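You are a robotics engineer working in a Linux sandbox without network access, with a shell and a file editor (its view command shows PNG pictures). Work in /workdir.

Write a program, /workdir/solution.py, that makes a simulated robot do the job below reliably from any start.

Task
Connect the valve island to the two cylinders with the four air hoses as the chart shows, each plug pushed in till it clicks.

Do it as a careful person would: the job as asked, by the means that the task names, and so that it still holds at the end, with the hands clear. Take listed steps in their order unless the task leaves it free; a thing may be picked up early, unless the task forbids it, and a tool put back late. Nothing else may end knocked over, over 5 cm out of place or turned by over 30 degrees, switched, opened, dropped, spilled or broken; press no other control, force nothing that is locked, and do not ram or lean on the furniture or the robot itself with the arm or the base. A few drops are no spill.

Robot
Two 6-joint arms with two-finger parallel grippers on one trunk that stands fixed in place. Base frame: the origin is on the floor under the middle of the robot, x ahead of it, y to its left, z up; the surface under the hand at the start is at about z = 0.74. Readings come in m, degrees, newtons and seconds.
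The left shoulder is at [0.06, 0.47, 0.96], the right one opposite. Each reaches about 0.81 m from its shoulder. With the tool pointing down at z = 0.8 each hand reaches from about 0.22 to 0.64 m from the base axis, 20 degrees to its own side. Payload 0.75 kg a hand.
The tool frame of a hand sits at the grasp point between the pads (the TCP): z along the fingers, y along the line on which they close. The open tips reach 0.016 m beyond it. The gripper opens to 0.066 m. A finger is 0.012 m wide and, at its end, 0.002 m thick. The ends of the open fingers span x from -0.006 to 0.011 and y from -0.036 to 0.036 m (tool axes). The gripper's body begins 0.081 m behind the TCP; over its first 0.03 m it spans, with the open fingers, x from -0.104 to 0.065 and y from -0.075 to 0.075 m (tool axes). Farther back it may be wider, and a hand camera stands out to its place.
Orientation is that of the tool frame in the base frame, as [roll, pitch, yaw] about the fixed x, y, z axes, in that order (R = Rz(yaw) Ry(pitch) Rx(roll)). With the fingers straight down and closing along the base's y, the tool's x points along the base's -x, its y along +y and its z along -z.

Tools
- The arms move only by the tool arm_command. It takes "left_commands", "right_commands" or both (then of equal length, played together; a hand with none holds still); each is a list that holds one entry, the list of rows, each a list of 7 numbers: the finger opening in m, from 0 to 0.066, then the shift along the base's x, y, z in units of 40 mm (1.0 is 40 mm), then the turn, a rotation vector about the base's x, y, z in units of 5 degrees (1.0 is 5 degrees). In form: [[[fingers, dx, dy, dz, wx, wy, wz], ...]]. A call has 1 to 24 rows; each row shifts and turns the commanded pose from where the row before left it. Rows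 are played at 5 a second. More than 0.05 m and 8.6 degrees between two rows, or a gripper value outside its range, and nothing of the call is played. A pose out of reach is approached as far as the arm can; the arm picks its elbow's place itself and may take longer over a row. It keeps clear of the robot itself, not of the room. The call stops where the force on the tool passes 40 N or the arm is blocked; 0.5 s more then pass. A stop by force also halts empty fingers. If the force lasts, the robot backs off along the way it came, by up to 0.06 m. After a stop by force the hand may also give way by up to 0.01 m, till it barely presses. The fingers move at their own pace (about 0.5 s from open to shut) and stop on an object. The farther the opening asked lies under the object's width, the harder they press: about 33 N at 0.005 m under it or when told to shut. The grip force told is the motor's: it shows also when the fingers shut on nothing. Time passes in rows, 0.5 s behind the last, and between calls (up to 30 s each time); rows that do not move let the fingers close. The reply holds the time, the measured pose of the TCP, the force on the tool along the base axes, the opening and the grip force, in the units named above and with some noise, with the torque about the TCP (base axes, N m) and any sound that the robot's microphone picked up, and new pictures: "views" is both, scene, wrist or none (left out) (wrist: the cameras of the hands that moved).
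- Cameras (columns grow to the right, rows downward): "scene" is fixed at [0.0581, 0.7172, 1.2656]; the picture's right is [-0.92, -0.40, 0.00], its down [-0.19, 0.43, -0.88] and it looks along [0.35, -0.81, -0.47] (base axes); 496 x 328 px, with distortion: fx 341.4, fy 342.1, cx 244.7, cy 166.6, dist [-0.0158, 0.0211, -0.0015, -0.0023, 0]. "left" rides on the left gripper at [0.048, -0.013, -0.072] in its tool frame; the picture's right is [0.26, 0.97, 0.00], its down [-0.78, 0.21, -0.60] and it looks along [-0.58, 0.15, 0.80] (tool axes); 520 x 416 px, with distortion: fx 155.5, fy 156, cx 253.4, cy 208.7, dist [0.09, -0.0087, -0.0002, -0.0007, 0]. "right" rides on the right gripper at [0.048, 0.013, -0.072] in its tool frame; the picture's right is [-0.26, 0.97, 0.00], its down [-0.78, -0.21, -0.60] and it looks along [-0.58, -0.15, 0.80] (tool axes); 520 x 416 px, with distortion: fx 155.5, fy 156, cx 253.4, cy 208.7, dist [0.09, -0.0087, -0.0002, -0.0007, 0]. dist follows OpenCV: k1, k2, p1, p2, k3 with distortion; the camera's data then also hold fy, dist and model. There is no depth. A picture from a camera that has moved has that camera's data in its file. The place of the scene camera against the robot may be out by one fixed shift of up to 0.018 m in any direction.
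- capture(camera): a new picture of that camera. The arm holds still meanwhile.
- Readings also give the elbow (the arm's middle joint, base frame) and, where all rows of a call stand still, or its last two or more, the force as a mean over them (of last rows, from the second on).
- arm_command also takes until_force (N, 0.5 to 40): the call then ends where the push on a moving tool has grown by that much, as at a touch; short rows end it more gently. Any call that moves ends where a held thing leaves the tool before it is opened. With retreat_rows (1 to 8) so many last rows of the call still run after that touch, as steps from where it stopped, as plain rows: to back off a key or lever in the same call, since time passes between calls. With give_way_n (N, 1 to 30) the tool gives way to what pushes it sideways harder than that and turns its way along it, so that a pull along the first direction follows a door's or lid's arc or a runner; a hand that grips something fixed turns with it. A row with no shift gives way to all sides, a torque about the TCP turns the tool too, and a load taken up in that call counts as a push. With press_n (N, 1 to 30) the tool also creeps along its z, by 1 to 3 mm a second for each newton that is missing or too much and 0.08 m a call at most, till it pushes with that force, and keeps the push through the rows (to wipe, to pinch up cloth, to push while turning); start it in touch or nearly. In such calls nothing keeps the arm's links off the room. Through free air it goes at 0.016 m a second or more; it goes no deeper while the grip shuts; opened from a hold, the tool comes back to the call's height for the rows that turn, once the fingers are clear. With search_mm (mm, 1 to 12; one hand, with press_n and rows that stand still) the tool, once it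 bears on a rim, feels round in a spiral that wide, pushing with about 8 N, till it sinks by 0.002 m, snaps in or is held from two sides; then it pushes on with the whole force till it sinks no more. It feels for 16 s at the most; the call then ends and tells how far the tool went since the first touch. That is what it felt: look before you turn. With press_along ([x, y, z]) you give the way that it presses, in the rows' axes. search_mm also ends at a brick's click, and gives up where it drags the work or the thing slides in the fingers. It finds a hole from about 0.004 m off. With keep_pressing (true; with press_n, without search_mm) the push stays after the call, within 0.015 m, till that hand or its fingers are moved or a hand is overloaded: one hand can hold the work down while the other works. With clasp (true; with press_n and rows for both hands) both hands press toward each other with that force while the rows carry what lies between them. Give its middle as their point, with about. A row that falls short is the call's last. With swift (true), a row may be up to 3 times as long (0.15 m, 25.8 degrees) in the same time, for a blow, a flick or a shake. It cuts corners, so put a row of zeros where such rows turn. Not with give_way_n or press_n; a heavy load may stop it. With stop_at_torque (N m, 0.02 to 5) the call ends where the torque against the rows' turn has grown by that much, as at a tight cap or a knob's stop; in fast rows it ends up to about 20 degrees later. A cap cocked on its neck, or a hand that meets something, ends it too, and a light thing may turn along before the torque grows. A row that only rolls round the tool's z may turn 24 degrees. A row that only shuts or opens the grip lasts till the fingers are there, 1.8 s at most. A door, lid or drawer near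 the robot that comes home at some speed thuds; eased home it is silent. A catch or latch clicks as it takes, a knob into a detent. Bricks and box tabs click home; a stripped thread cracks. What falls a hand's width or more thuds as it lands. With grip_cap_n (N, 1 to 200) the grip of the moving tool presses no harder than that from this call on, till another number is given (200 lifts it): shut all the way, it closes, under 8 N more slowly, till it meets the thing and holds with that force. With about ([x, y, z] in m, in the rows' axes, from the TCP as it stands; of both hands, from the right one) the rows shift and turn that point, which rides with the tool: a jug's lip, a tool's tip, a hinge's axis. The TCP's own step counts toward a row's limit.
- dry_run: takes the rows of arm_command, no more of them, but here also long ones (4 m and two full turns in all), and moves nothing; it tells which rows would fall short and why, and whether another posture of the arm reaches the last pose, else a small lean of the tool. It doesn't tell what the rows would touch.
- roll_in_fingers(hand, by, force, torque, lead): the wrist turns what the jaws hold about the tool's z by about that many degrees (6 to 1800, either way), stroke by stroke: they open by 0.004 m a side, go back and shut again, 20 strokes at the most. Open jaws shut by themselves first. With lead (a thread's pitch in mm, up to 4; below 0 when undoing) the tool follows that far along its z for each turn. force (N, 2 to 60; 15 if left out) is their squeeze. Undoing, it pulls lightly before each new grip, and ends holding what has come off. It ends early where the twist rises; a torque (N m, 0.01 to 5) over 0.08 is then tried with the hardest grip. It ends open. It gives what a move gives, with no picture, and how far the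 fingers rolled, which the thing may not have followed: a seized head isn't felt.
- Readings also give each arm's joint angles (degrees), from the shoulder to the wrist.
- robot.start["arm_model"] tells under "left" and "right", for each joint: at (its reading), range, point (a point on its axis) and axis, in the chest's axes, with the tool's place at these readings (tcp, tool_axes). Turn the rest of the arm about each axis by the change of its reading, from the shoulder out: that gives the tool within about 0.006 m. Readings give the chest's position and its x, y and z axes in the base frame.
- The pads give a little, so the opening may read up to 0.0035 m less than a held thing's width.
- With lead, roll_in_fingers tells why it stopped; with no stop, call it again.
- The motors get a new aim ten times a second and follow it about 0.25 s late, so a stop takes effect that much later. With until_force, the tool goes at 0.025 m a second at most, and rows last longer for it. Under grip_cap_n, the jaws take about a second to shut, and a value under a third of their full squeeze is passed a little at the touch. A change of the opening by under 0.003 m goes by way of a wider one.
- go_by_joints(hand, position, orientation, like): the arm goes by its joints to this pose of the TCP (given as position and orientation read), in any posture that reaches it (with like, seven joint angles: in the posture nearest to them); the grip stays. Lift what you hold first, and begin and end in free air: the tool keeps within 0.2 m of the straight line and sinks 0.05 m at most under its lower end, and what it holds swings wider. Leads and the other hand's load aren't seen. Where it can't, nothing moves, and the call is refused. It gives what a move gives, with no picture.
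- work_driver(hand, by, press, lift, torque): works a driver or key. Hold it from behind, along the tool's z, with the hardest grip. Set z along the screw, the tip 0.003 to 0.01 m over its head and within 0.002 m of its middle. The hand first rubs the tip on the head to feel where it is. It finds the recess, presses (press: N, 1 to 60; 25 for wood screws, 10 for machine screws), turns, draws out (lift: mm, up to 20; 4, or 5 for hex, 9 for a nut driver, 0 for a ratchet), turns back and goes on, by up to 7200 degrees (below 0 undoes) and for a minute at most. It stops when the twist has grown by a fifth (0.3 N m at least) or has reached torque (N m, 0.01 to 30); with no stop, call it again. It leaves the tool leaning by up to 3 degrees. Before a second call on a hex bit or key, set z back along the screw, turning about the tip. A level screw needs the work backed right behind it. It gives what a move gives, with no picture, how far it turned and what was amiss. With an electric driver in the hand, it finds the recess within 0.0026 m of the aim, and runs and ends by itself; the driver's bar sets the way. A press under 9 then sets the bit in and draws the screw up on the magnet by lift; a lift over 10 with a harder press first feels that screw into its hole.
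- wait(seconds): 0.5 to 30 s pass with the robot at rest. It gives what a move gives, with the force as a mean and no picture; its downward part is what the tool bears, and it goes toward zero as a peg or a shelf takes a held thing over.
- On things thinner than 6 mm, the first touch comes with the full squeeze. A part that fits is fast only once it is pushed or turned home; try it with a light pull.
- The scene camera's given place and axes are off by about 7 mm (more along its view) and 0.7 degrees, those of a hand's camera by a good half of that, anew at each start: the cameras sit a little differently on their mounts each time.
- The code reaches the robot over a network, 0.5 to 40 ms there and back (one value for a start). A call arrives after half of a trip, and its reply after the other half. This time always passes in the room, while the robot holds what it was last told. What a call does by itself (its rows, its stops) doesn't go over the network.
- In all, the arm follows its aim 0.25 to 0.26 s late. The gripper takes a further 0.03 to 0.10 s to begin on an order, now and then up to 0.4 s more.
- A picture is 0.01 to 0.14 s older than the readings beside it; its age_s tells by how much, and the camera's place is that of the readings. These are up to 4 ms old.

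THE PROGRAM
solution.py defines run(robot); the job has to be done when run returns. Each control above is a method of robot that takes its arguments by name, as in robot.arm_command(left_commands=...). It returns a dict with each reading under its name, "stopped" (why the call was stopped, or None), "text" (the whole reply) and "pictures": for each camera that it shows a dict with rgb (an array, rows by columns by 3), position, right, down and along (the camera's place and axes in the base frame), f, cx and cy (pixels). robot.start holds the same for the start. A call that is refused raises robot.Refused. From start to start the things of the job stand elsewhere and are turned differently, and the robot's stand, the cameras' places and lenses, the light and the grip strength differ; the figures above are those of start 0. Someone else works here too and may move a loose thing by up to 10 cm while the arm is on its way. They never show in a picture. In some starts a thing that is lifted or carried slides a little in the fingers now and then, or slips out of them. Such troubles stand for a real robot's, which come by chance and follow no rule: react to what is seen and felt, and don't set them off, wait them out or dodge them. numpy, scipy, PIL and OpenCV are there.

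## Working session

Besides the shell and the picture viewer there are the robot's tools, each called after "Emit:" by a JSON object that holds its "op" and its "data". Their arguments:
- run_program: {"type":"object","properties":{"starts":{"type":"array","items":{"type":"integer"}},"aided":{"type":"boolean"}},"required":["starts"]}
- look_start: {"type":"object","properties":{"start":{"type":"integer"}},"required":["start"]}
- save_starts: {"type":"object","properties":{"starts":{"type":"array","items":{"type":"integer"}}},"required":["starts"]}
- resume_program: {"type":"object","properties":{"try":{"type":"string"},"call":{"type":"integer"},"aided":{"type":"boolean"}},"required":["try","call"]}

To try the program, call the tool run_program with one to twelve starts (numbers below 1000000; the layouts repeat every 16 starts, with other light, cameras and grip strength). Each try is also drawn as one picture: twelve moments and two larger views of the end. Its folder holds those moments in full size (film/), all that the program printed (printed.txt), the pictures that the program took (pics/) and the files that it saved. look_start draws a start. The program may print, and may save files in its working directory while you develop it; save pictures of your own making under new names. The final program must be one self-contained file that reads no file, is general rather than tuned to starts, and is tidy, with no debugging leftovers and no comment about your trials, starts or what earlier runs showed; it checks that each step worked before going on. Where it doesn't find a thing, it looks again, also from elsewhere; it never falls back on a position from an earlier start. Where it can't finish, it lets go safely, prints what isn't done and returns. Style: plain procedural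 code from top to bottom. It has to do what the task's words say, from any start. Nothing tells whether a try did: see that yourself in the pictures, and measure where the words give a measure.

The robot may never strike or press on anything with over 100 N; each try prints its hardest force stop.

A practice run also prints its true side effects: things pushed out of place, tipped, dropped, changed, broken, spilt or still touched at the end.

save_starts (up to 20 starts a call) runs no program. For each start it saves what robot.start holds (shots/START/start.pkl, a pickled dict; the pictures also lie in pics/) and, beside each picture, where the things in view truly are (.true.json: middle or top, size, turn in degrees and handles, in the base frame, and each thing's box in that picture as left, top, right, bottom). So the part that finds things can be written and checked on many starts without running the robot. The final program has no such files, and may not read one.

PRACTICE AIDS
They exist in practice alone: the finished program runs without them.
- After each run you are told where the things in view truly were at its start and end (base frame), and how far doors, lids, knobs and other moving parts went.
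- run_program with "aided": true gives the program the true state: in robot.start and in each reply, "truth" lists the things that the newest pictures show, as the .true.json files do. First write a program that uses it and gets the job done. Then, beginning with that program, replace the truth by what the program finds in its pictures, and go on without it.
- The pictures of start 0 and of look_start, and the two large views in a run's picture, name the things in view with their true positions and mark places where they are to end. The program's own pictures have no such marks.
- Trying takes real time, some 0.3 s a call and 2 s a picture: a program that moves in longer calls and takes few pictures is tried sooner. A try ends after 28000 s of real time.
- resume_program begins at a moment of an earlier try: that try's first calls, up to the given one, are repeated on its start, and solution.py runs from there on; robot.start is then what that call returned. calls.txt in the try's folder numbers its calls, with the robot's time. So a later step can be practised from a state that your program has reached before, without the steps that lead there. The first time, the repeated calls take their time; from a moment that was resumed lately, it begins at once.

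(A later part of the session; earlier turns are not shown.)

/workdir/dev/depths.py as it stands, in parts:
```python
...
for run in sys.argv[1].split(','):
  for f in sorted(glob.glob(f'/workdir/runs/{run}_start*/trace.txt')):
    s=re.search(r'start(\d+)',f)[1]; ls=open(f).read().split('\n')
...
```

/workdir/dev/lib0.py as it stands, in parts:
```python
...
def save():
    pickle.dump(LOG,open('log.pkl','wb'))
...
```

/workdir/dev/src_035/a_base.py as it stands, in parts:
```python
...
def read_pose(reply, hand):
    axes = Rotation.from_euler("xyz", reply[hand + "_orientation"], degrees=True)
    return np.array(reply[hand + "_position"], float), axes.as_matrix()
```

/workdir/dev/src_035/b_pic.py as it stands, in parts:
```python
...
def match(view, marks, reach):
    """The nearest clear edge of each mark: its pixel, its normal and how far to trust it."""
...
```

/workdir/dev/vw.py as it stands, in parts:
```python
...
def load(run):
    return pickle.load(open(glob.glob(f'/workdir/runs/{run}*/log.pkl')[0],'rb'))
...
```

```bash
cd /workdir; cat dev/seen.py; cat dev/edge.py; ls runs | sed 's/_start.*//' | uniq -c | tail -18; grep -h "slipped" runs/0{2,3}*_start*/trace.txt | wc -l
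```

```text
# seen.py run: error of the seen tip against truth, per try
import sys,re,glob,numpy as np
E=[]
for f in sorted(glob.glob(f'/workdir/runs/{sys.argv[1]}_start*/trace.txt')):
    s=re.search(r'start(\d+)',f)[1]; ls=open(f).read().split('\n'); out=[]
    for i,l in enumerate(ls):
        if ' try ' in l: port=re.search(r'try (.*?) -?\d\S* -?\d\S* error',l)[1]
        m=re.search(r'\[(\d+)\] +seen \[(.*?)\] TRUE \[(.*?)\]',l)
        if m:
            a=np.array(m[2].split(),float); t=np.array(m[3].split(),float)
            face=465 if t[0]<485 else 515; off=round(t[1]/50)*50
            e=t-[face,off,0]-a
            rest='\n'.join(ls[i:i+40]); r=re.search(r'RESULT| try |FAILED',rest)
            ok=r and r[0]=='RESULT'
            out.append('%s:%s(%.1f %.1f %.1f)%s'%(m[1],port.replace('USHER ','').replace('ATE ',''),*e,'' if ok else ' X')); E.append(e)
    print(s,' '.join(out))
E=np.array(E); print(np.median(E,0),E.std(0))
# edge.py run starts: plugs that come near the table's front edge (base x)
import sys,pickle,numpy as np,re
for s in sys.argv[2].split(','):
    L=pickle.load(open(f'/workdir/runs/{sys.argv[1]}_start{s}/log.pkl','rb'))
    ev={int(m[1]):m[2] for m in re.finditer(r'\[(\d+)\] RESULT (.*)',open(f'/workdir/runs/{sys.argv[1]}_start{s}/trace.txt').read())}
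    out=[];last={}
    for i,r in enumerate(L):
        if i in ev: out.append('<'+ev[i]+'>')
        if not r.get('pictures') or not r.get('truth'): continue
        for t in r['truth']:
            if t['name'].endswith(' hose'): c=t['name'][0]
            if t['name']=='hose plug' and t['centre'][0]<float(sys.argv[3]) and t['centre'][2]<0.76:
                p=np.array(t['centre']); k=(c,p[1]>0)
                if k not in last or np.linalg.norm(p-last[k])>0.012:
                    last[k]=p
                    if p[2]>0.7 or 'fell' not in out[-1]: out.append('%d:%s(%d,%d)'%(i,c,p[0]*1000,p[1]*1000) if p[2]>0.7 else '%d:%s fell'%(i,c))
    print(s,' '.join(out))
      1 013
      8 014
      8 015
      1 016
      3 017
      4 018
      1 019
      6 020
      1 021
      1 022
      8 023
      1 024
      1 025
     10 026
     10 027
      8 028
     10 029
     10 035
29
```

```bash
cd /workdir; cat > dev/qstat.py <<'E'
# qstat.py runs: quality of true and false sightings
import sys,re,glob,pickle,numpy as np
rows=[]
for run in sys.argv[1].split(','):
  for f in sorted(glob.glob(f'/workdir/runs/{run}_start*/trace.txt')):
    s=re.search(r'start(\d+)',f)[1]; txt=open(f).read()
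    m=re.search(r'seen \[(.*?)\] TRUE \[(.*?)\]',txt)
    if not m: continue
    t=np.array(m[2].split(),float); face=465 if t[0]<485 else 515; off=round(t[1]/50)*50
    L=pickle.load(open(f.replace('trace.txt','log.pkl'),'rb'))
    for l in txt.split('\n'):
        m=re.match(r'\[(\d+)\] +(left|right) sees',l)
        if not m: continue
        r=L[int(m[1])]; hand=m[2]
        if not r.get('truth'): continue
        z=r[hand+'_position'][2]
        P=np.array([t['centre'] for t in r['truth'] if t['name']=='hose plug' and 0.73<t['centre'][2]<0.77]).reshape(-1,3)*1000-[face,off,740]
        for c,x,y,h,yaw,q,me in re.findall(r'([by])\((-?\d+) (-?\d+) (\S+) y(-?\d+) q(\S+) m(\S+?)\)',l):
            x,y,yaw,q,me=map(float,(x,y,yaw,q,me))
            d=np.linalg.norm(P[:,:2]-[x,y],axis=1).min() if len(P) else 999
            rows.append((int(run),int(s),int(m[1]),hand=='left',z,x,y,yaw,q,me,d,x+face,c=='b'))
    del L
np.save('/workdir/dev/qstat.npy',np.array(rows))
E
python dev/qstat.py 027,028,029,035; python - <<'E'
import numpy as np
np.set_printoptions(suppress=True,linewidth=200,precision=1)
R=np.load('/workdir/dev/qstat.npy')
side=np.where(R[:,3]>0,1,-1)
ok=(R[:,4]>0.9)&(R[:,5]<-10)&(side*(R[:,6]+120*np.sin(np.radians(R[:,7])))>0)&(R[:,9]>0.2)
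true=R[:,10]<30
for name,zone in (('edge',(R[:,11]<250)&(side*R[:,6]>120)),('outer',(R[:,11]>=250)&(side*R[:,6]>120)),('mid',side*R[:,6]<=120)):
    print(name)
    for t in (1,0):
        q=R[ok&zone&(true==t),8]
        print('  ',t,{float(k):int(v) for k,v in zip(*np.unique(q[q>1.4],return_counts=True))})
print(R[ok&~true&(R[:,8]>1.75)&(side*R[:,6]>120)][:,[0,1,2,3,5,6,7,8,9,10,11,12]])
E
grep -B4 -h "slipped" runs/0{26,27,28,29,35}*_start*/trace.txt | cut -c1-150 | grep -v lower | head -120
```

```text
edge
   1 {1.5: 1, 1.6: 3, 1.7: 1, 1.9: 3, 2.0: 8, 2.1: 7, 2.2: 9, 2.3: 7, 2.4: 9, 2.5: 4, 2.6: 4, 2.7: 2}
   0 {2.1: 1}
outer
   1 {1.5: 5, 1.6: 6, 1.7: 9, 1.8: 15, 1.9: 40, 2.0: 95, 2.1: 223, 2.2: 289, 2.3: 383, 2.4: 431, 2.5: 522, 2.6: 508, 2.7: 358, 2.8: 107, 2.9: 2}
   0 {1.5: 4, 1.6: 14, 1.7: 14, 1.8: 9, 1.9: 12, 2.0: 15, 2.1: 20, 2.2: 13, 2.3: 11, 2.4: 10, 2.5: 9, 2.6: 9, 2.7: 10, 2.8: 1}
mid
   1 {1.5: 1, 1.8: 1, 1.9: 1, 2.0: 6, 2.1: 5, 2.2: 6, 2.3: 2, 2.4: 4, 2.5: 5}
   0 {1.5: 65, 1.6: 71, 1.7: 50, 1.8: 45, 1.9: 25, 2.0: 12, 2.1: 11, 2.2: 7, 2.3: 3}
[[ 27.   39.  145.  ...  65.6 398.    1. ]
 [ 27.   39.  206.  ... 113.3 395.    1. ]
 [ 27.   40.  387.  ... 247.1 452.    1. ]
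 ...
 [ 35.   58.  169.  ...  34.4 416.    1. ]
 [ 35.   58.  253.  ...  30.2 405.    1. ]
 [ 35.   58.  458.  ... 283.1 488.    1. ]]
[166]   down [ 1.5 -0.6 11.2] F[-2 -1  4] seen z 6.9
[167]   grasped [-1.1 -0.  10.7] off [ 2.6 -0.2 14. ] 0.0115
[168] stopped: stopped in row 3 (right hand): the held thing left the tool; the commanded pose is now the measured one
[168] FAILED the plug slipped out of the fingers
--
[191]   down [-0.5 -0.9  4.6] F[-1  2  2] seen z 3.9
[192]   grasped [-0.1  0.  10.5] off [-0.3 -1.2  4.8] 0.0165
[194] stopped: stopped in row 8 (right hand): the held thing left the tool; the commanded pose is now the measured one
[194] FAILED the plug slipped out of the fingers
--
[234]   down [-1.7  2.   2.6] F[-2 -1  6] seen z 10.8
[235]   grasped [ 0.7 -0.  10.3] off [-0.1  1.9  2.5] 0.0165
[237] FAILED the plug slipped out of the fingers
--
[10]   down [-1.8 -2.2  4.1] F[0 1 3] seen z 9.6
[11]   grasped [ 1.   0.  10.2] off [-2.2 -2.1  4.3] 0.0168
[12] FAILED the plug slipped out of the fingers
--
[27]   down [-0.6 -1.1  4.7] F[1 4 0] seen z 9.2
[28]   grasped [-0.   0.  10.5] off [-0.6 -1.2  4.7] 0.0164
[30] stopped: stopped in row 10 (right hand): the held thing left the tool; the commanded pose is now the measured one
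[30] FAILED the plug slipped out of the fingers
--
[314]   down [0.9 0.8 4.6] F[-3 -3  7] seen z 8.8
[315]   grasped [ 0.1  0.  10.4] off [0.8 1.2 4.6] 0.0164
[316] FAILED the plug slipped out of the fingers
--
[253]   down [-0.6 -0.3  1.3] F[0 1 4] seen z 6.9
[254]   grasped [-1.   0.  11.9] off [-0.7 -0.3  1.4] 0.0167
[256] FAILED the plug slipped out of the fingers
--
[178]   down [-0.3 -0.9  7. ] F[-1  0  6] seen z 8.2
[179]   grasped [-0.   0.  10.5] off [ 0.6 -1.2  7.1] 0.0165
[182] stopped: stopped in row 4 (right hand): the held thing left the tool; the commanded pose is now the measured one
[182] FAILED the plug slipped out of the fingers
--
[456]   down [ 0.6 -0.8  1.8] F[ 2 -3  2] seen z 12.5
[457]   grasped [-2.  0. 11.] off [ 1.6 -1.6  1.8] 0.0165
[459] FAILED the plug slipped out of the fingers
--
[476]     creep [0.8 0.2 1.1]
[477]     creep [-0.5  0.3 -0.3]
[478]     creep [ 0.3  0.2 -0.9]
[479]   boot [ 9.   0.4 -0.8] 0
[480] FAILED the plug slipped out of the fingers
--
[578]     creep [ 0.2  1.5 -0.3]
[579]     creep [-0.4  1.4 -0.4]
[580]     creep [-0.5  1.  -0.6]
[581]   boot [ 8.5 -1.6 -0.9] 0
[582] FAILED the plug slipped out of the fingers
--
[667]     creep [ 0.5 -1.3 -1.1]
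[668]     creep [-0.7  0.3 -0.6]
[669]     creep [ 0.2  0.2 -0.4]
[670]   boot [ 9.1  0.1 -0.1] 0
[671] FAILED the plug slipped out of the fingers
--
[318]     creep [ 1.1 -0.5  1.3]
[319]     creep [-0.8 -0.7  0.5]
[320]     creep [0.6 0.1 0.5]
[321]   boot [10.   0.5 -0.1] 0
[322] FAILED the plug slipped out of the fingers
--
[369]     creep [ 1.1 -1.4  4.6]
[370]     creep [ 0.3 -0.2  1.7]
[371]     creep [ 0.4 -0.4  0.6]
[372]   boot [ 9.3 -0.2 -0.6] 0
[373] FAILED the plug slipped out of the fingers
--
[324]   down [-0.9 -0.1  2.8] F[-5 -1 12] seen z 7.4 dip 1
[325]   grasped [-1.5 -0.  10.8] off [0.2 0.3 2.9] 0.0165
[327] FAILED the plug slipped out of the fingers
--
[13]   down [-0.4  0.2  0.9] F[-3 -2  5] seen z 7.6 dip 0
[14]   grasped [-2.1 -0.  11. ] off [2.3 1.1 0.8] 0.0167
[16] stopped: stopped in row 8 (right hand): the held thing left the tool; the commanded pose is now the measured one
[16] FAILED the plug slipped out of the fingers
--
[209]   down [-1.   1.1  6.4] F[-2  2  2] seen z 2.6 dip 4
[210]   grasped [-0.3 -0.  10.1] off [-0.8  1.   6.6] 0.0167
[211] FAILED the plug slipped out of the fingers
--
[154]   down [0.6 0.6 2.7] F[-2 -2  2] seen z 5.6 dip 0
[155]   grasped [-1.9 -0.  10.9] off [0.8 0.7 2.9] 0.0166
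[156] FAILED the plug slipped out of the fingers
--
[250]   down [-0.8 -0.1 -2.8] F[ 2 -2 -4] seen z 10.7 dip 10
[251]   grasped [-1.3 -0.  13.8] off [-0.8  0.2 -1.7] 0.0145
[253] stopped: stopped in row 4 (left hand): the held thing left the tool; the commanded pose is now the measured one
[253] FAILED the plug slipped out of the fingers
--
[15]   down [1.2 1.1 1.5] F[0 1 0] seen z 9.3 dip 2
[16]   grasped [-2.5 -0.  10.9] off [1.8 1.  1.4] 0.0166
[18] stopped: stopped in row 12 (right hand): the held thing left the tool; the commanded pose is now the measured one
[18] FAILED the plug slipped out of the fingers
--
[105]   down [-0.2  0.5  2.8] F[ 2 -4  1] seen z 11.3 dip 3
[106]   grasped [-1.  -0.  10.4] off [-0.5  0.4  2.9] 0.0166
[107] FAILED the plug slipped out of the fingers
--
[444]   down [-1.7 -1.9  1.3] F[-2  1  4] seen z 9.9 dip 0
[445]   grasped [-0.   0.  10.5] off [-0.6 -1.5  1. ] 0.0167
[447] FAILED the plug slipped out of the fingers
--
[469]   down [1.5 2.1 0.6] F[-3 -2  1] seen z 10.2 dip -0
[470]   grasped [-2.4 -0.  11.1] off [2.5 2.4 0.8] 0.0167
[472] FAILED the plug slipped out of the fingers
```

```bash
cd /workdir; python - <<'E'
import pickle,numpy as np,cv2
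np.set_printoptions(suppress=True,linewidth=200,precision=3)
L=pickle.load(open('runs/035_start175/log.pkl','rb'))
for i in range(236,263):
    r=L[i]; print(i,r['time_s'],r['left_position'],r['left_orientation'],r['left_grip_width'],r['left_contact_force'],r['text'][:0], 'thud' in r['text'])
for i in (0,19,72,138,179,199,239,240,241,262):
    print(i,[(t['name'],np.round(t['centre'],3).tolist()) for t in L[i].get('truth',[]) if 'hose' in t['name']])
ims=[cv2.resize(cv2.imread('runs/035_start175/'+n),None,fx=1.3,fy=1.3) for n in ('s_071_1B.png','s_194_fail.png','s_235_2A.png','s_261_fail.png')]
top=np.vstack([np.hstack(ims[:2]),np.hstack(ims[2:])])
w=[np.asarray(L[i]['pictures']['left']['rgb'])[:,:,::-1] for i in (239,240,241)]
w=np.hstack(w); w=cv2.resize(w,(top.shape[1],int(w.shape[0]*top.shape[1]/w.shape[1])))
cv2.imwrite('v/a.png',np.vstack([top,w]))
E
```

```text
236 416.1 [0.3352, 0.3302, 0.9576] [172.4, 0.3, 157.9] 0.066 [5.7, -4.2, 0.5]  False
237 417.5 [0.3351, 0.3304, 0.9576] [172.4, 0.3, 157.9] 0.066 [4.5, -3.8, -0.2]  False
238 419.7 [0.4216, 0.278, 0.9451] [172.2, -0.4, 157.8] 0.066 [-6.2, 3.9, -1.7]  False
239 421.7 [0.3148, 0.2726, 0.9599] [172.3, 0.8, 157.4] 0.066 [5.9, -4.5, 1.0]  False
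240 427.5 [0.2736, 0.3833, 0.8572] [159.2, 21.2, -109.3] 0.0451 [1.4, -1.7, 2.7]  False
241 430.1 [0.2444, 0.3911, 0.7964] [160.4, 18.8, -108.6] 0.0281 [1.9, -0.7, 2.2]  False
242 432.8 [0.2477, 0.388, 0.7839] [161.7, 10.6, -104.2] 0.0281 [0.5, -1.5, 3.4]  False
243 434.0 [0.2441, 0.3893, 0.7791] [161.7, 10.5, -104.2] 0.0281 [2.2, -0.5, 3.6]  False
244 435.1 [0.2424, 0.389, 0.7756] [161.7, 10.5, -104.3] 0.0281 [1.8, -0.5, 2.4]  False
245 436.0 [0.2419, 0.3886, 0.7723] [161.7, 10.4, -104.2] 0.0281 [2.0, -0.5, 3.5]  False
246 437.0 [0.2412, 0.3888, 0.7691] [161.5, 10.4, -104.2] 0.0281 [0.9, -0.7, 2.0]  False
247 437.9 [0.2409, 0.3888, 0.766] [161.5, 10.4, -104.2] 0.0281 [1.2, -0.4, 2.9]  False
248 438.8 [0.2409, 0.389, 0.7644] [161.5, 10.4, -104.2] 0.0278 [0.8, -0.1, 7.3]  False
249 439.8 [0.2416, 0.3892, 0.7641] [161.7, 10.5, -104.2] 0.0269 [-3.0, 0.8, 26.4]  False
250 440.9 [0.2409, 0.3889, 0.764] [161.5, 10.5, -104.2] 0.0278 [1.5, -1.6, -4.5]  False
251 442.6 [0.2409, 0.3892, 0.7651] [161.6, 10.7, -104.2] 0.0145 [1.3, -1.8, 3.1]  False
252 444.1 [0.2516, 0.3868, 0.7978] [161.5, 10.4, -104.4] 0.0159 [-1.8, -0.4, -5.8]  False
253 445.3 [0.2752, 0.391, 0.7966] [165.9, 12.4, -102.7] 0.0 [3.9, -1.8, -3.9]  False
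254 446.3 [0.2745, 0.3906, 0.7967] [165.8, 12.4, -102.6] 0.0 [4.6, -1.8, -3.3]  False
255 448.0 [0.2738, 0.3902, 0.7968] [165.7, 12.4, -102.8] 0.026 [3.8, -2.3, -3.2]  False
256 449.5 [0.279, 0.3866, 0.828] [165.4, 12.3, -103.0] 0.026 [-0.4, 0.2, -4.4]  False
257 450.9 [0.3161, 0.3874, 0.8836] [165.1, 12.3, -103.2] 0.026 [-1.2, -0.4, -5.5]  False
258 454.6 [0.336, 0.3286, 0.9532] [174.0, 0.6, 157.1] 0.026 [-1.5, 0.4, -4.9]  False
259 455.5 [0.3361, 0.3285, 0.9535] [174.0, 0.6, 157.1] 0.026 [0.0, -1.2, -3.7]  False
260 457.1 [0.3365, 0.3284, 0.9537] [174.0, 0.7, 157.1] 0.026 [-0.3, -0.9, -2.6]  False
261 458.0 [0.3366, 0.3283, 0.9539] [174.0, 0.7, 157.1] 0.026 [0.4, -0.4, -3.3]  False
262 459.0 [0.3357, 0.3291, 0.9517] [174.0, 0.3, 157.1] 0.066 [-0.6, 0.3, 1.4]  False
0 [('blue hose', [0.4, -0.089, 0.744]), ('hose plug', [0.399, 0.201, 0.748]), ('hose plug', [0.402, -0.379, 0.748]), ('yellow hose', [0.368, 0.074, 0.744]), ('hose plug', [0.399, 0.363, 0.748]), ('hose plug', [0.337, -0.214, 0.748]), ('blue hose', [0.281, -0.083, 0.744]), ('hose plug', [0.282, 0.207, 0.748]), ('hose plug', [0.282, -0.373, 0.748]), ('yellow hose', [0.284, 0.105, 0.746]), ('hose plug', [0.238, 0.383, 0.748]), ('hose plug', [0.434, -0.127, 0.748])]
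19 [('blue hose', [0.4, -0.089, 0.744]), ('hose plug', [0.399, 0.201, 0.748]), ('yellow hose', [0.316, -0.124, 0.753]), ('hose plug', [0.371, 0.16, 0.748]), ('hose plug', [0.279, -0.408, 0.786]), ('blue hose', [0.281, -0.083, 0.744]), ('hose plug', [0.282, 0.207, 0.748]), ('hose plug', [0.282, -0.373, 0.748]), ('yellow hose', [0.284, 0.104, 0.746]), ('hose plug', [0.238, 0.383, 0.748]), ('hose plug', [0.433, -0.129, 0.748])]
72 [('blue hose', [0.399, -0.089, 0.744]), ('hose plug', [0.399, 0.201, 0.748]), ('yellow hose', [0.303, -0.161, 0.753]), ('hose plug', [0.254, -0.439, 0.748]), ('blue hose', [0.273, -0.087, 0.744]), ('hose plug', [0.283, 0.203, 0.748]), ('hose plug', [0.283, -0.377, 0.748]), ('yellow hose', [0.272, 0.09, 0.746]), ('hose plug', [0.236, 0.369, 0.748]), ('hose plug', [0.424, -0.126, 0.748])]
138 [('blue hose', [0.399, -0.089, 0.744]), ('hose plug', [0.399, 0.201, 0.748]), ('yellow hose', [0.291, -0.152, 0.752]), ('hose plug', [0.256, -0.428, 0.748]), ('blue hose', [0.303, 0.125, 0.744]), ('hose plug', [0.306, 0.415, 0.748]), ('hose plug', [0.317, -0.164, 0.748]), ('yellow hose', [0.271, 0.091, 0.747]), ('hose plug', [0.237, 0.369, 0.748]), ('hose plug', [0.424, -0.126, 0.748])]
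179 [('blue hose', [0.399, -0.089, 0.744]), ('hose plug', [0.399, 0.201, 0.748]), ('yellow hose', [0.291, -0.152, 0.752]), ('hose plug', [0.255, -0.428, 0.748]), ('blue hose', [0.304, 0.124, 0.744]), ('hose plug', [0.306, 0.414, 0.748]), ('hose plug', [0.318, -0.165, 0.748]), ('yellow hose', [0.271, 0.091, 0.747]), ('hose plug', [0.237, 0.369, 0.748]), ('hose plug', [0.424, -0.126, 0.748])]
199 [('blue hose', [0.399, -0.089, 0.744]), ('hose plug', [0.399, 0.201, 0.748]), ('hose plug', [0.402, -0.38, 0.748]), ('yellow hose', [0.291, -0.152, 0.752]), ('hose plug', [0.255, -0.428, 0.748]), ('blue hose', [0.304, 0.124, 0.744]), ('hose plug', [0.306, 0.414, 0.748]), ('hose plug', [0.318, -0.165, 0.748]), ('yellow hose', [0.271, 0.093, 0.747]), ('hose plug', [0.235, 0.373, 0.748]), ('hose plug', [0.424, -0.126, 0.748])]
239 [('blue hose', [0.399, -0.089, 0.744]), ('hose plug', [0.399, 0.201, 0.748]), ('hose plug', [0.402, -0.38, 0.748]), ('yellow hose', [0.274, -0.109, 0.751]), ('hose plug', [0.455, 0.026, 0.788]), ('hose plug', [0.249, -0.374, 0.748]), ('blue hose', [0.309, 0.158, 0.751]), ('hose plug', [0.303, 0.436, 0.748]), ('hose plug', [0.455, -0.026, 0.787]), ('yellow hose', [0.295, 0.116, 0.751]), ('hose plug', [0.232, 0.389, 0.748])]
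240 [('blue hose', [0.399, -0.089, 0.744]), ('hose plug', [0.399, 0.201, 0.748]), ('hose plug', [0.402, -0.38, 0.748]), ('yellow hose', [0.274, -0.109, 0.751]), ('hose plug', [0.455, 0.026, 0.788]), ('hose plug', [0.249, -0.374, 0.748]), ('blue hose', [0.309, 0.158, 0.751]), ('hose plug', [0.303, 0.436, 0.748]), ('hose plug', [0.455, -0.026, 0.787]), ('yellow hose', [0.295, 0.116, 0.751]), ('hose plug', [0.232, 0.389, 0.748])]
241 [('blue hose', [0.399, -0.089, 0.744]), ('hose plug', [0.399, 0.201, 0.748]), ('hose plug', [0.402, -0.38, 0.748]), ('yellow hose', [0.274, -0.109, 0.751]), ('hose plug', [0.455, 0.026, 0.788]), ('hose plug', [0.249, -0.374, 0.748]), ('blue hose', [0.309, 0.158, 0.751]), ('hose plug', [0.303, 0.436, 0.748]), ('hose plug', [0.455, -0.026, 0.787]), ('yellow hose', [0.295, 0.116, 0.751]), ('hose plug', [0.232, 0.389, 0.748])]
262 [('blue hose', [0.395, -0.088, 0.744]), ('hose plug', [0.399, 0.201, 0.748]), ('hose plug', [0.402, -0.378, 0.748]), ('yellow hose', [0.272, -0.11, 0.752]), ('hose plug', [0.249, -0.374, 0.748]), ('blue hose', [0.308, 0.155, 0.751]), ('hose plug', [0.303, 0.432, 0.748]), ('yellow hose', [0.18, -0.002, 0.6]), ('hose plug', [0.344, 0.023, 0.751])]
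```

View /workdir/v/a.png

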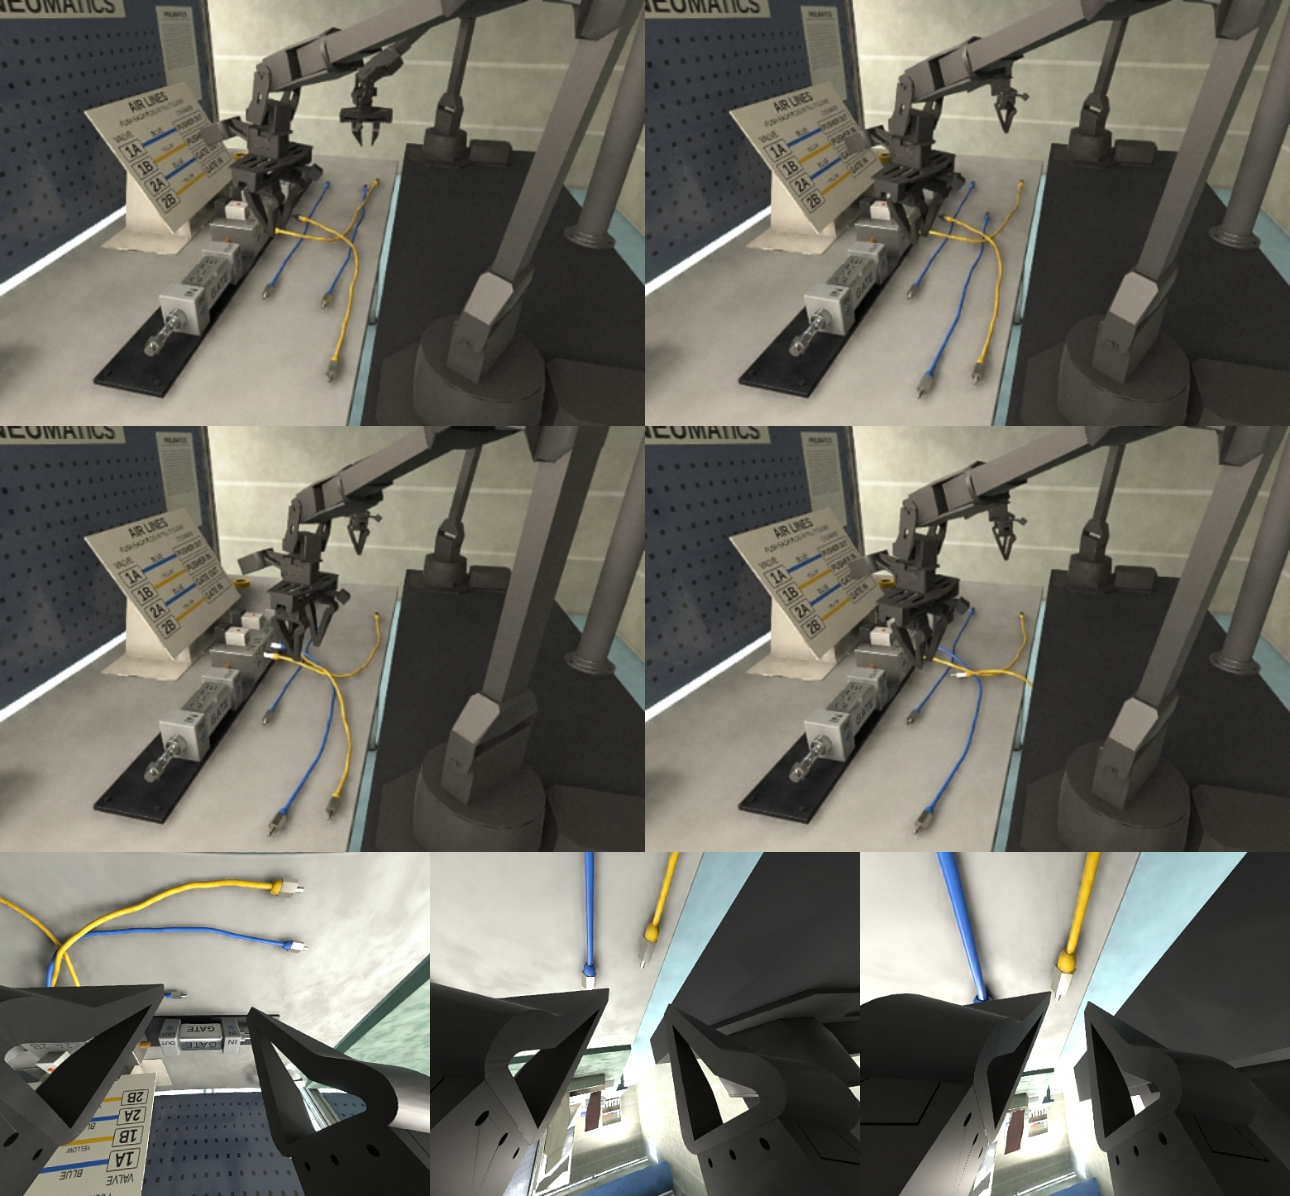

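```bash
cd /workdir; grep -B4 "FAILED" runs/035_start199/trace.txt | grep -v "lower\|creep" | cut -c1-220; echo; grep -A32 "try 1A" runs/035_start58/trace.txt | grep -v creep | cut -c1-160; for r in 029 035; do grep -h FAILED runs/${r}_start*/trace.txt | sed 's/.*FAILED//' | sort | uniq -c; done
```

```text
[4]       right sees b(-33 -261 7.6 y-89 q2.4 m0.5) b(-156 -233 7.5 y-91 q2.2 m0.5) y(-86 -340 7.6 y-89 q2.2 m0.4)
[5]       right sees b(-160 -229 7.4 y-92 q2.2 m0.4) b(-38 -257 7.7 y-91 q2.2 m0.4) y(-90 -334 7.5 y-84 q2.0 m0.2) y(113 -87 7.7 y23 q1.6 m0.4) y(69 -102 7.8 y165 q1.5 m0.3) y(104 -123 7.9 y-77 q1.4 m0.2)
[6]       right sees b(-162 -230 7.6 y-89 q2.3 m0.5) b(-52 -228 7.9 y136 q1.8 m0.1) y(-223 -153 7.6 y-97 q2.5 m0.5) y(-94 -336 7.5 y-89 q2.2 m0.5) y(81 -103 7.9 y165 q1.4 m0.3)
[7]       right sees b(-52 -255 7.9 y-104 q2.0 m0.3) b(-167 -231 7.4 y-92 q1.7 m0.1) b(-56 -214 7.9 y-125 q1.1 m0.1) b(-68 -236 7.7 y-151 q0.9 m0.1) y(-225 -155 7.4 y-91 q2.0 m0.1)
[7] FAILED a plug was no longer where it had been seen
--
[15]       right sees b(-33 -261 7.6 y-91 q2.4 m0.5) b(-157 -234 7.6 y-95 q2.0 m0.2) y(-86 -340 7.6 y-89 q2.4 m0.5)
[16]       right sees b(-160 -229 7.4 y-91 q2.3 m0.4) b(-38 -257 7.6 y-91 q2.1 m0.4) y(-92 -334 7.5 y-91 q2.3 m0.5) y(118 -98 7.8 y22 q1.5 m0.3) y(87 -77 7.8 y131 q1.4 m0.3) y(67 -101 7.7 y166 q1.4 m0.3)
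[17]       right sees b(-162 -231 7.5 y-90 q2.3 m0.5) b(-43 -223 7.9 y102 q2.0 m0.4) y(-225 -153 7.7 y-101 q2.2 m0.2) y(-94 -335 7.6 y-88 q2.2 m0.6) y(83 -104 7.9 y165 q1.4 m0.3)
[18]       right sees b(-48 -256 7.6 y-94 q2.0 m0.2) b(-166 -231 7.4 y-90 q2.0 m0.3) b(-57 -228 7.7 y-128 q1.0 m0.1) b(-67 -238 7.7 y-149 q0.9 m0.1) y(-225 -155 7.6 y-90 q2.0 m0.1)
[18] FAILED a plug was no longer where it had been seen
--
[254]       left sees b(-94 313 7.8 y78 q2.5 m0.5) b(-177 450 7.8 y104 q2.0 m0.2) b(-118 243 7.7 y88 q1.8 m0.4) b(-122 205 7.8 y91 q1.6 m0.4) b(-124 198 7.8 y-99 q1.5 m0.4) b(-140 182 10.6 y115 q1.1 m0.2) b(-100 154 7.7 
[255]       right sees b(-157 -233 7.8 y-95 q1.6 m0.2)
[256]       right sees b(-159 -234 7.6 y-95 q2.3 m0.4) y(-179 -399 7.5 y-77 q2.1 m0.5) y(109 -109 7.7 y-87 q1.5 m0.3)
[257]       right sees b(-160 -234 7.7 y-85 q2.1 m0.2) y(-181 -392 7.2 y-75 q2.1 m0.5)
[257] FAILED a plug was no longer where it had been seen
[264]       right sees b(-155 -236 7.7 y-90 q2.5 m0.7) y(-175 -401 7.7 y-72 q2.0 m0.3)
[265]       left sees b(-96 314 7.9 y79 q2.5 m0.6) b(-179 450 7.7 y109 q2.1 m0.3) b(-118 243 7.7 y87 q1.7 m0.3) b(-132 193 7.9 y123 q1.5 m0.2) b(-140 240 10.9 y-174 q1.3 m0.1) b(-141 182 7.8 y125 q1.1 m0.2) b(-95 260 7.7
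[266]       right sees b(-159 -235 7.6 y-95 q2.3 m0.4) y(-179 -399 7.4 y-77 q2.2 m0.5) y(106 -112 9.6 y-73 q1.6 m0.4)
[267]       right sees b(-159 -233 7.6 y-81 q2.0 m0.1) y(-182 -392 7.1 y-75 q2.2 m0.7)
[267] FAILED a plug was no longer where it had been seen
--
[387]   down [ 0.2 -0.2  2.3] F[-2  0  0] seen z 4.3 dip 16
[388]   grasped [-1.3 -0.   8.7] off [ 0.6 -0.6  2.4] 0.0145
[391] right held [-5.1 -0.1  7.5] tilt -1.2 yaw -0.4 roll 31 boot 0.85 metal 0.63 tip 0.96 w 14.5 reach 6.86
[391] FAILED the plug sat badly in the fingers
--
[540]    push 5 [-1.2 -0.9 -4.6] F[ 5 -3 -9] 0.0145 False
[541]    push 8 [-1.2 -0.9 -4.2] F[ -1  -2 -10] 0.0145 False
[544] left held [-1.1 -0.   6.7] tilt 3.6 yaw 0.4 roll 33 boot 0.82 metal 0.75 tip 1.70 w 14.5 reach 6.28
[544] FAILED the plug sat badly in the fingers

[321]  try 1A 0 -0.3 error [0. 0. 0.] roll -0
[322]   rig [0.7 0.3 0.1] [-0.1 -0.2  0.3] edge 0.923 ring 0.96 all 107
[325]   rig [-0.2 -0.3  0.4] [ 0.1 -0.3 -0. ] edge 0.937 ring 0.947 all 97
[325]   seen [-8.  -0.3 -0.5] TRUE [508.   49.   -0.6] yaw 0 pitch 1
[330]    push 5 [ 2.5  0.2 -0.1] F[-11   5   0] 0.0167 False
[331]    push 8 [ 5.6  0.1 -0.1] F[-12   4  -1] 0.0167 False
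[332]    push 12 [ 7.5  0.1 -0.2] F[-16   3  -1] 0.0167 False
[333]    push 15 [ 8.  -0.1 -0.5] F[-22   4   0] 0.0167 False
[334]    push 18 [12.1  0.2  0.5] F[-31   9  -1] 0.0167 True
[335]    seat [12.2  0.2  0.6] F[-30  11   2]
[336] RESULT 1A
[341]       right sees b(-125 -411 7.7 y-78 q2.2 m0.5) y(-175 -425 7.7 y-81 q2.4 m0.6)
[342]       left sees b(-199 413 7.5 y77 q2.4 m0.5) b(-151 43 7.8 y73 q1.5 m0.2) b(-174 17 7.9 y-27 q1.0 m0.3) y(-132 453 7.7 y96 q2.3 m0.7) y(-141 25 7.8 y-169
[343]       left sees b(-202 412 7.6 y77 q2.4 m0.5) y(-136 452 7.7 y96 q2.2 m0.5)
[344]   rig [ 6.3 -2.   4.9] [-0.9 -1.7  0.8] edge 0.939 ring 0.995 all 147
[345]       left sees b(-189 406 7.6 y72 q2.2 m0.3) y(-124 444 7.5 y94 q2.7 m0.7)
[345] left take blue [-189.5  406.4    7.6] 72.6 lean 0 room [30. 30.] berth -0.08 0.406
[346]       left sees b(-187 402 4.5 y74 q2.7 m0.8) y(-139 397 16.0 y-126 q1.6 m0.2)
[348]     lower [ 3.  -0.5 12.7] F[0 0 4]
[349]     lower [ 2.9 -0.5  8.7] F[ 1 -1  3]
[350]     lower [0.4 0.2 6.1] F[1 0 3]
[351]     lower [0.1 0.2 3.1] F[ 2 -2  2]
[352]     lower [-0.8  0.1  0.3] F[1 0 3]
[353]     lower [-0.3  0.  -0.2] F[-4  0 18]
[354]   down [-0.4 -0.1 -0.2] F[ 1 -1  2] seen z 4.5 dip 2
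[355]   grasped [-1.3 -0.  10.6] off [-1.   0.2 -0.2] 0.0146
[358] left held [-0.2  0.2  7. ] tilt 8.9 yaw -0.1 roll 30 boot 0.80 metal 0.72 tip 1.70 w 14.6 reach 9.37
      1  a plug was no longer where it had been seen
      1  the fingers missed the plug
     10  the plug sat badly in the fingers
      2  the plug slipped out of the fingers
      7  the port 1B was not found
      1  the port 1B was not made out
      1  the port 2B was not made out
     10  a plug was no longer where it had been seen
      3  the fingers missed the plug
      5  the plug sat badly in the fingers
      6  the plug slipped out of the fingers
```

```bash
cd /workdir; cat dev/takes.py; python dev/takes.py 035; python dev/takes.py 029; cat dev/t50.py
```

```text
# takes.py run [all]: takes that were hemmed in, leaning or went wrong
import sys,re,glob
n=0;bad=0
for f in sorted(glob.glob(f'/workdir/runs/{sys.argv[1]}_start*/trace.txt')):
    s=re.search(r'start(\d+)',f)[1]; ls=open(f).read().split('\n')
    idx=[i for i,l in enumerate(ls) if ' take ' in l]
    for a,b in zip(idx,idx[1:]+[len(ls)]):
        t=ls[a]; room=[float(x) for x in re.search(r'room \[(.*?)\]',t)[1].split()]
        lean=re.search(r'lean (\S+)',t); lean=float(lean[1]) if lean else 0
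        blk='\n'.join(ls[a:b]); n+=1
        d=re.search(r'down \[(.*?)\].*seen z (\S+)',blk); g=re.search(r'grasped \[(.*?)\].* (\S+)$',blk,re.M); h=re.search(r'held \[(.*?)\] tilt (\S+)',blk); F=re.search(r'FAILED (.*)',blk)
        F=F[1][:34] if F and 'made out' not in F[1] else ''; bad+=bool(F)
        if min(room)<13 or F or abs(lean)>10 or len(sys.argv)>2:
            print(s,t.split()[0],t.split()[1][0],t.split()[3][0],'room %2d'%min(room),'lean %3d'%lean,'down',d and d[1].split()[2],'z',d and d[2],'w',g and g[2][3:],'held',h and ' '.join(h[1].split()[::2]),h and h[2],F)
print(n,bad)
109 [230] r b room 30 lean  11 down 3.3 z 8.6 w 146 held None None 
109 [257] l b room  8 lean   0 down 0.5 z 10.4 w 046 held None None 
111 [36] l y room 26 lean   0 down 1.8 z 6.5 w 166 held 0.7 10.1 16.2 a plug was no longer where it had 
111 [108] r b room  8 lean   0 down 4.7 z 8.4 w 048 held None None 
111 [190] l y room 30 lean -16 down 0.1 z 7.6 w 161 held None None 
111 [225] r y room  9 lean   1 down -2.9 z 10.2 w 046 held None None 
118 [4] r y room 30 lean -12 down -0.1 z 9.1 w 16 held None None 
118 [101] r b room 10 lean   0 down 0. z 8.2 w 048 held None None 
118 [215] r b room 30 lean  11 down 0.4 z 6.7 w 163 held None None 
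118 [243] l b room 30 lean  12 down -0.4 z 7.3 w 146 held -2.3 12.3 11.9 
147 [132] l y room 10 lean   0 down 4.5 z 12.4 w 046 held None None 
147 [181] r y room 11 lean   0 down 2.1 z 10.1 w 046 held None None 
173 [196] r b room 30 lean  11 down 4.2 z 9.7 w 158 held None None 
173 [227] l b room  8 lean   0 down 0.2 z 10.7 w 044 held None None 
175 [104] r b room  8 lean   0 down -1.1 z 10.5 w 046 held None None a plug was no longer where it had 
175 [145] r b room 30 lean   0 down 2.7 z 5.6 w 166 held None None the plug slipped out of the finger
175 [169] r b room 30 lean   0 down None z None w None held None None a plug was no longer where it had 
175 [180] l y room  8 lean  -8 down 9.2 z 4.7 w  held None None the fingers missed the plug
175 [240] l y room 30 lean -20 down -2.8 z 10.7 w 145 held None None the plug slipped out of the finger
175 [266] l y room  8 lean   0 down None z None w None held None None a plug was no longer where it had 
175 [284] l y room  8 lean   0 down None z None w None held None None a plug was no longer where it had 
175 [303] l y room  8 lean   0 down 2.7 z 3.8 w  held None None the fingers missed the plug
175 [333] l y room  9 lean   0 down 8.4 z 2.7 w  held None None the fingers missed the plug
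177 [197] r b room 30 lean  10 down -1.3 z 7.8 w 162 held None None 
177 [265] l b room 30 lean   0 down 1.2 z 4.5 w 165 held 0.2 12.3 1.3 the plug sat badly in the fingers
177 [305] l b room 12 lean   0 down 3.9 z 5.6 w 165 held 1.7 13.1 14.9 
191 [6] r y room 30 lean   0 down 1.5 z 9.3 w 166 held None None the plug slipped out of the finger
191 [97] l b room 30 lean   0 down 2.8 z 11.3 w 166 held None None the plug slipped out of the finger
191 [146] r b room  8 lean   0 down 5.8 z 9.7 w 045 held None None 
191 [211] l y room 30 lean -24 down -1. z 14.8 w 144 held None None 
191 [236] r y room 30 lean  16 down 1.4 z 7.7 w 16 held 0.4 14.8 25.2 the plug sat badly in the fingers
191 [448] r y room 30 lean -16 down 2.4 z 7.5 w 15 held -1.6 15.7 10.2 the plug sat badly in the fingers
199 [90] l b room  8 lean   0 down 0.2 z 7.0 w 046 held None None 
199 [219] r y room 30 lean   0 down 0.2 z 4.8 w 166 held -1.3 9.4 14.6 a plug was no longer where it had 
199 [377] r b room 30 lean   0 down 2.3 z 4.3 w 145 held -5.1 7.5 -1.2 the plug sat badly in the fingers
199 [505] l y room 30 lean   0 down 2.1 z 5.6 w 145 held 0.1 8.6 15.9 the plug sat badly in the fingers
58 [102] r b room  9 lean   0 down -0.9 z 11.5 w 047 held None None 
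58 [202] r y room 30 lean  15 down 0.5 z 9.1 w 148 held -2. 13.3 12.6 
58 [282] l b room  8 lean   0 down -0.9 z 5.1 w 045 held None None 
58 [436] r y room 30 lean   0 down 1.3 z 9.9 w 167 held None None the plug slipped out of the finger
58 [460] r y room 30 lean   0 down 0.6 z 10.2 w 167 held None None the plug slipped out of the finger
140 20
42 [99] r b room  9 lean   0 down -0.5 z 10.8 w 045 held None None 
42 [196] r y room 30 lean  15 down 1. z 8.2 w 158 held -1.8 16.8 14.3 the plug sat badly in the fingers
42 [347] l b room 11 lean   0 down 1. z 5.7 w 043 held None None 
46 [5] r y room 30 lean   0 down 0.9 z 7.6 w 167 held None None the plug slipped out of the finger
46 [147] r b room 11 lean   0 down 2.2 z 6.0 w 046 held None None 
46 [242] r y room 12 lean   0 down 3.2 z 6.8 w 167 held 1.4 12.1 14.4 
58 [33] l y room 30 lean   0 down 7.6 z 2.9 w 167 held 2.4 8. 15.5 the plug sat badly in the fingers
58 [203] l y room 30 lean   0 down 6.4 z 2.6 w 167 held None None the plug slipped out of the finger
62 [173] r y room  9 lean   0 down 0.8 z 8.6 w 043 held None None 
63 [66] l y room 30 lean -20 down -0.4 z 10.7 w 148 held None None 
63 [117] r b room  8 lean   0 down 0.6 z 10.7 w 047 held None None 
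63 [207] r y room 11 lean   6 down -0.6 z 10.6 w 047 held None None 
63 [407] r y room 30 lean -16 down 2.2 z 8.2 w 153 held -2.1 15.8 9.9 the plug sat badly in the fingers
64 [3] r y room 30 lean -20 down 0.5 z 16.2 w 143 held None None 
64 [54] l y room  8 lean   0 down -0.8 z 7.0 w 046 held None None 
64 [145] r b room 16 lean   0 down 8.6 z 12.1 w 164 held 1.7 14. 0.9 the plug sat badly in the fingers
64 [223] r y room  8 lean   0 down 2.4 z 12.1 w 046 held None None 
64 [453] l y room 30 lean -12 down -0.3 z 4.8 w 161 held 0.1 12.7 13.2 
72 [29] l y room 30 lean -16 down 1.1 z 1.3 w 144 held -3.4 15.2 17.1 the plug sat badly in the fingers
72 [260] l b room 13 lean   0 down 5.8 z 4.7 w 163 held -0.6 15. 15.4 the plug sat badly in the fingers
72 [296] l b room 30 lean -16 down -1. z 5.0 w 144 held None None 
72 [470] l y room 30 lean  -4 down -0.6 z 4.8 w 167 held -2.2 11.4 14.1 the plug sat badly in the fingers
72 [521] l y room 30 lean   0 down 0.3 z 5.4 w 144 held -3.1 9.4 17.5 the plug sat badly in the fingers
72 [571] l y room 30 lean   0 down -0.5 z 6.1 w 144 held -6.9 11. 8.8 the plug sat badly in the fingers
76 [30] l y room 30 lean -12 down 0.3 z 7.1 w 145 held -2.9 13.7 15.7 
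76 [93] r b room  8 lean   0 down 13.8 z 10.5 w  held None None the fingers missed the plug
76 [117] r b room  8 lean   0 down 0.5 z 9.9 w 044 held None None 
76 [144] r b room 10 lean   0 down 4.4 z 11.0 w 165 held -0.5 14.5 16.4 
76 [241] r b room 30 lean  12 down 3.5 z 6.7 w 143 held None None 
76 [312] l b room 30 lean   0 down 0.9 z 6.9 w 143 held -3.7 6.9 -2.0 the plug sat badly in the fingers
76 [421] r y room 30 lean -12 down 2.7 z 6.6 w 163 held 0.4 13.9 12.0 
77 [191] r b room 30 lean  10 down 2.8 z 8.9 w 161 held None None 
77 [217] l b room 10 lean   0 down 1.5 z 12.1 w 046 held None None 
77 [241] l b room  9 lean   0 down 6.2 z 12.6 w 168 held 1.8 14.4 17.4 
78 [96] r b room 11 lean   0 down 0.8 z 10.1 w 043 held None None 
78 [182] r y room 11 lean   0 down 1.2 z 9.6 w 043 held None None 
138 13
from T import *
run,s=sys.argv[1],int(sys.argv[2]); idx=[int(a) for a in sys.argv[3].split(',')]; tag=sys.argv[4].split(',')
box=eval(sys.argv[5]) if len(sys.argv)>5 else None; sc=int(sys.argv[6]) if len(sys.argv)>6 else 1; cols=int(sys.argv[7]) if len(sys.argv)>7 else 3
L=log(run,s); ims=[]
for i,m,v in marked(L,tag,min(idx),max(idx)):
    if i in idx:
        ims.append(draw(i,m,v,box,sc))
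        if len(sys.argv)>8: ims.append(draw(i,m,v,box,sc,True))
sheet(ims,cols,'/workdir/v/a.png')
```

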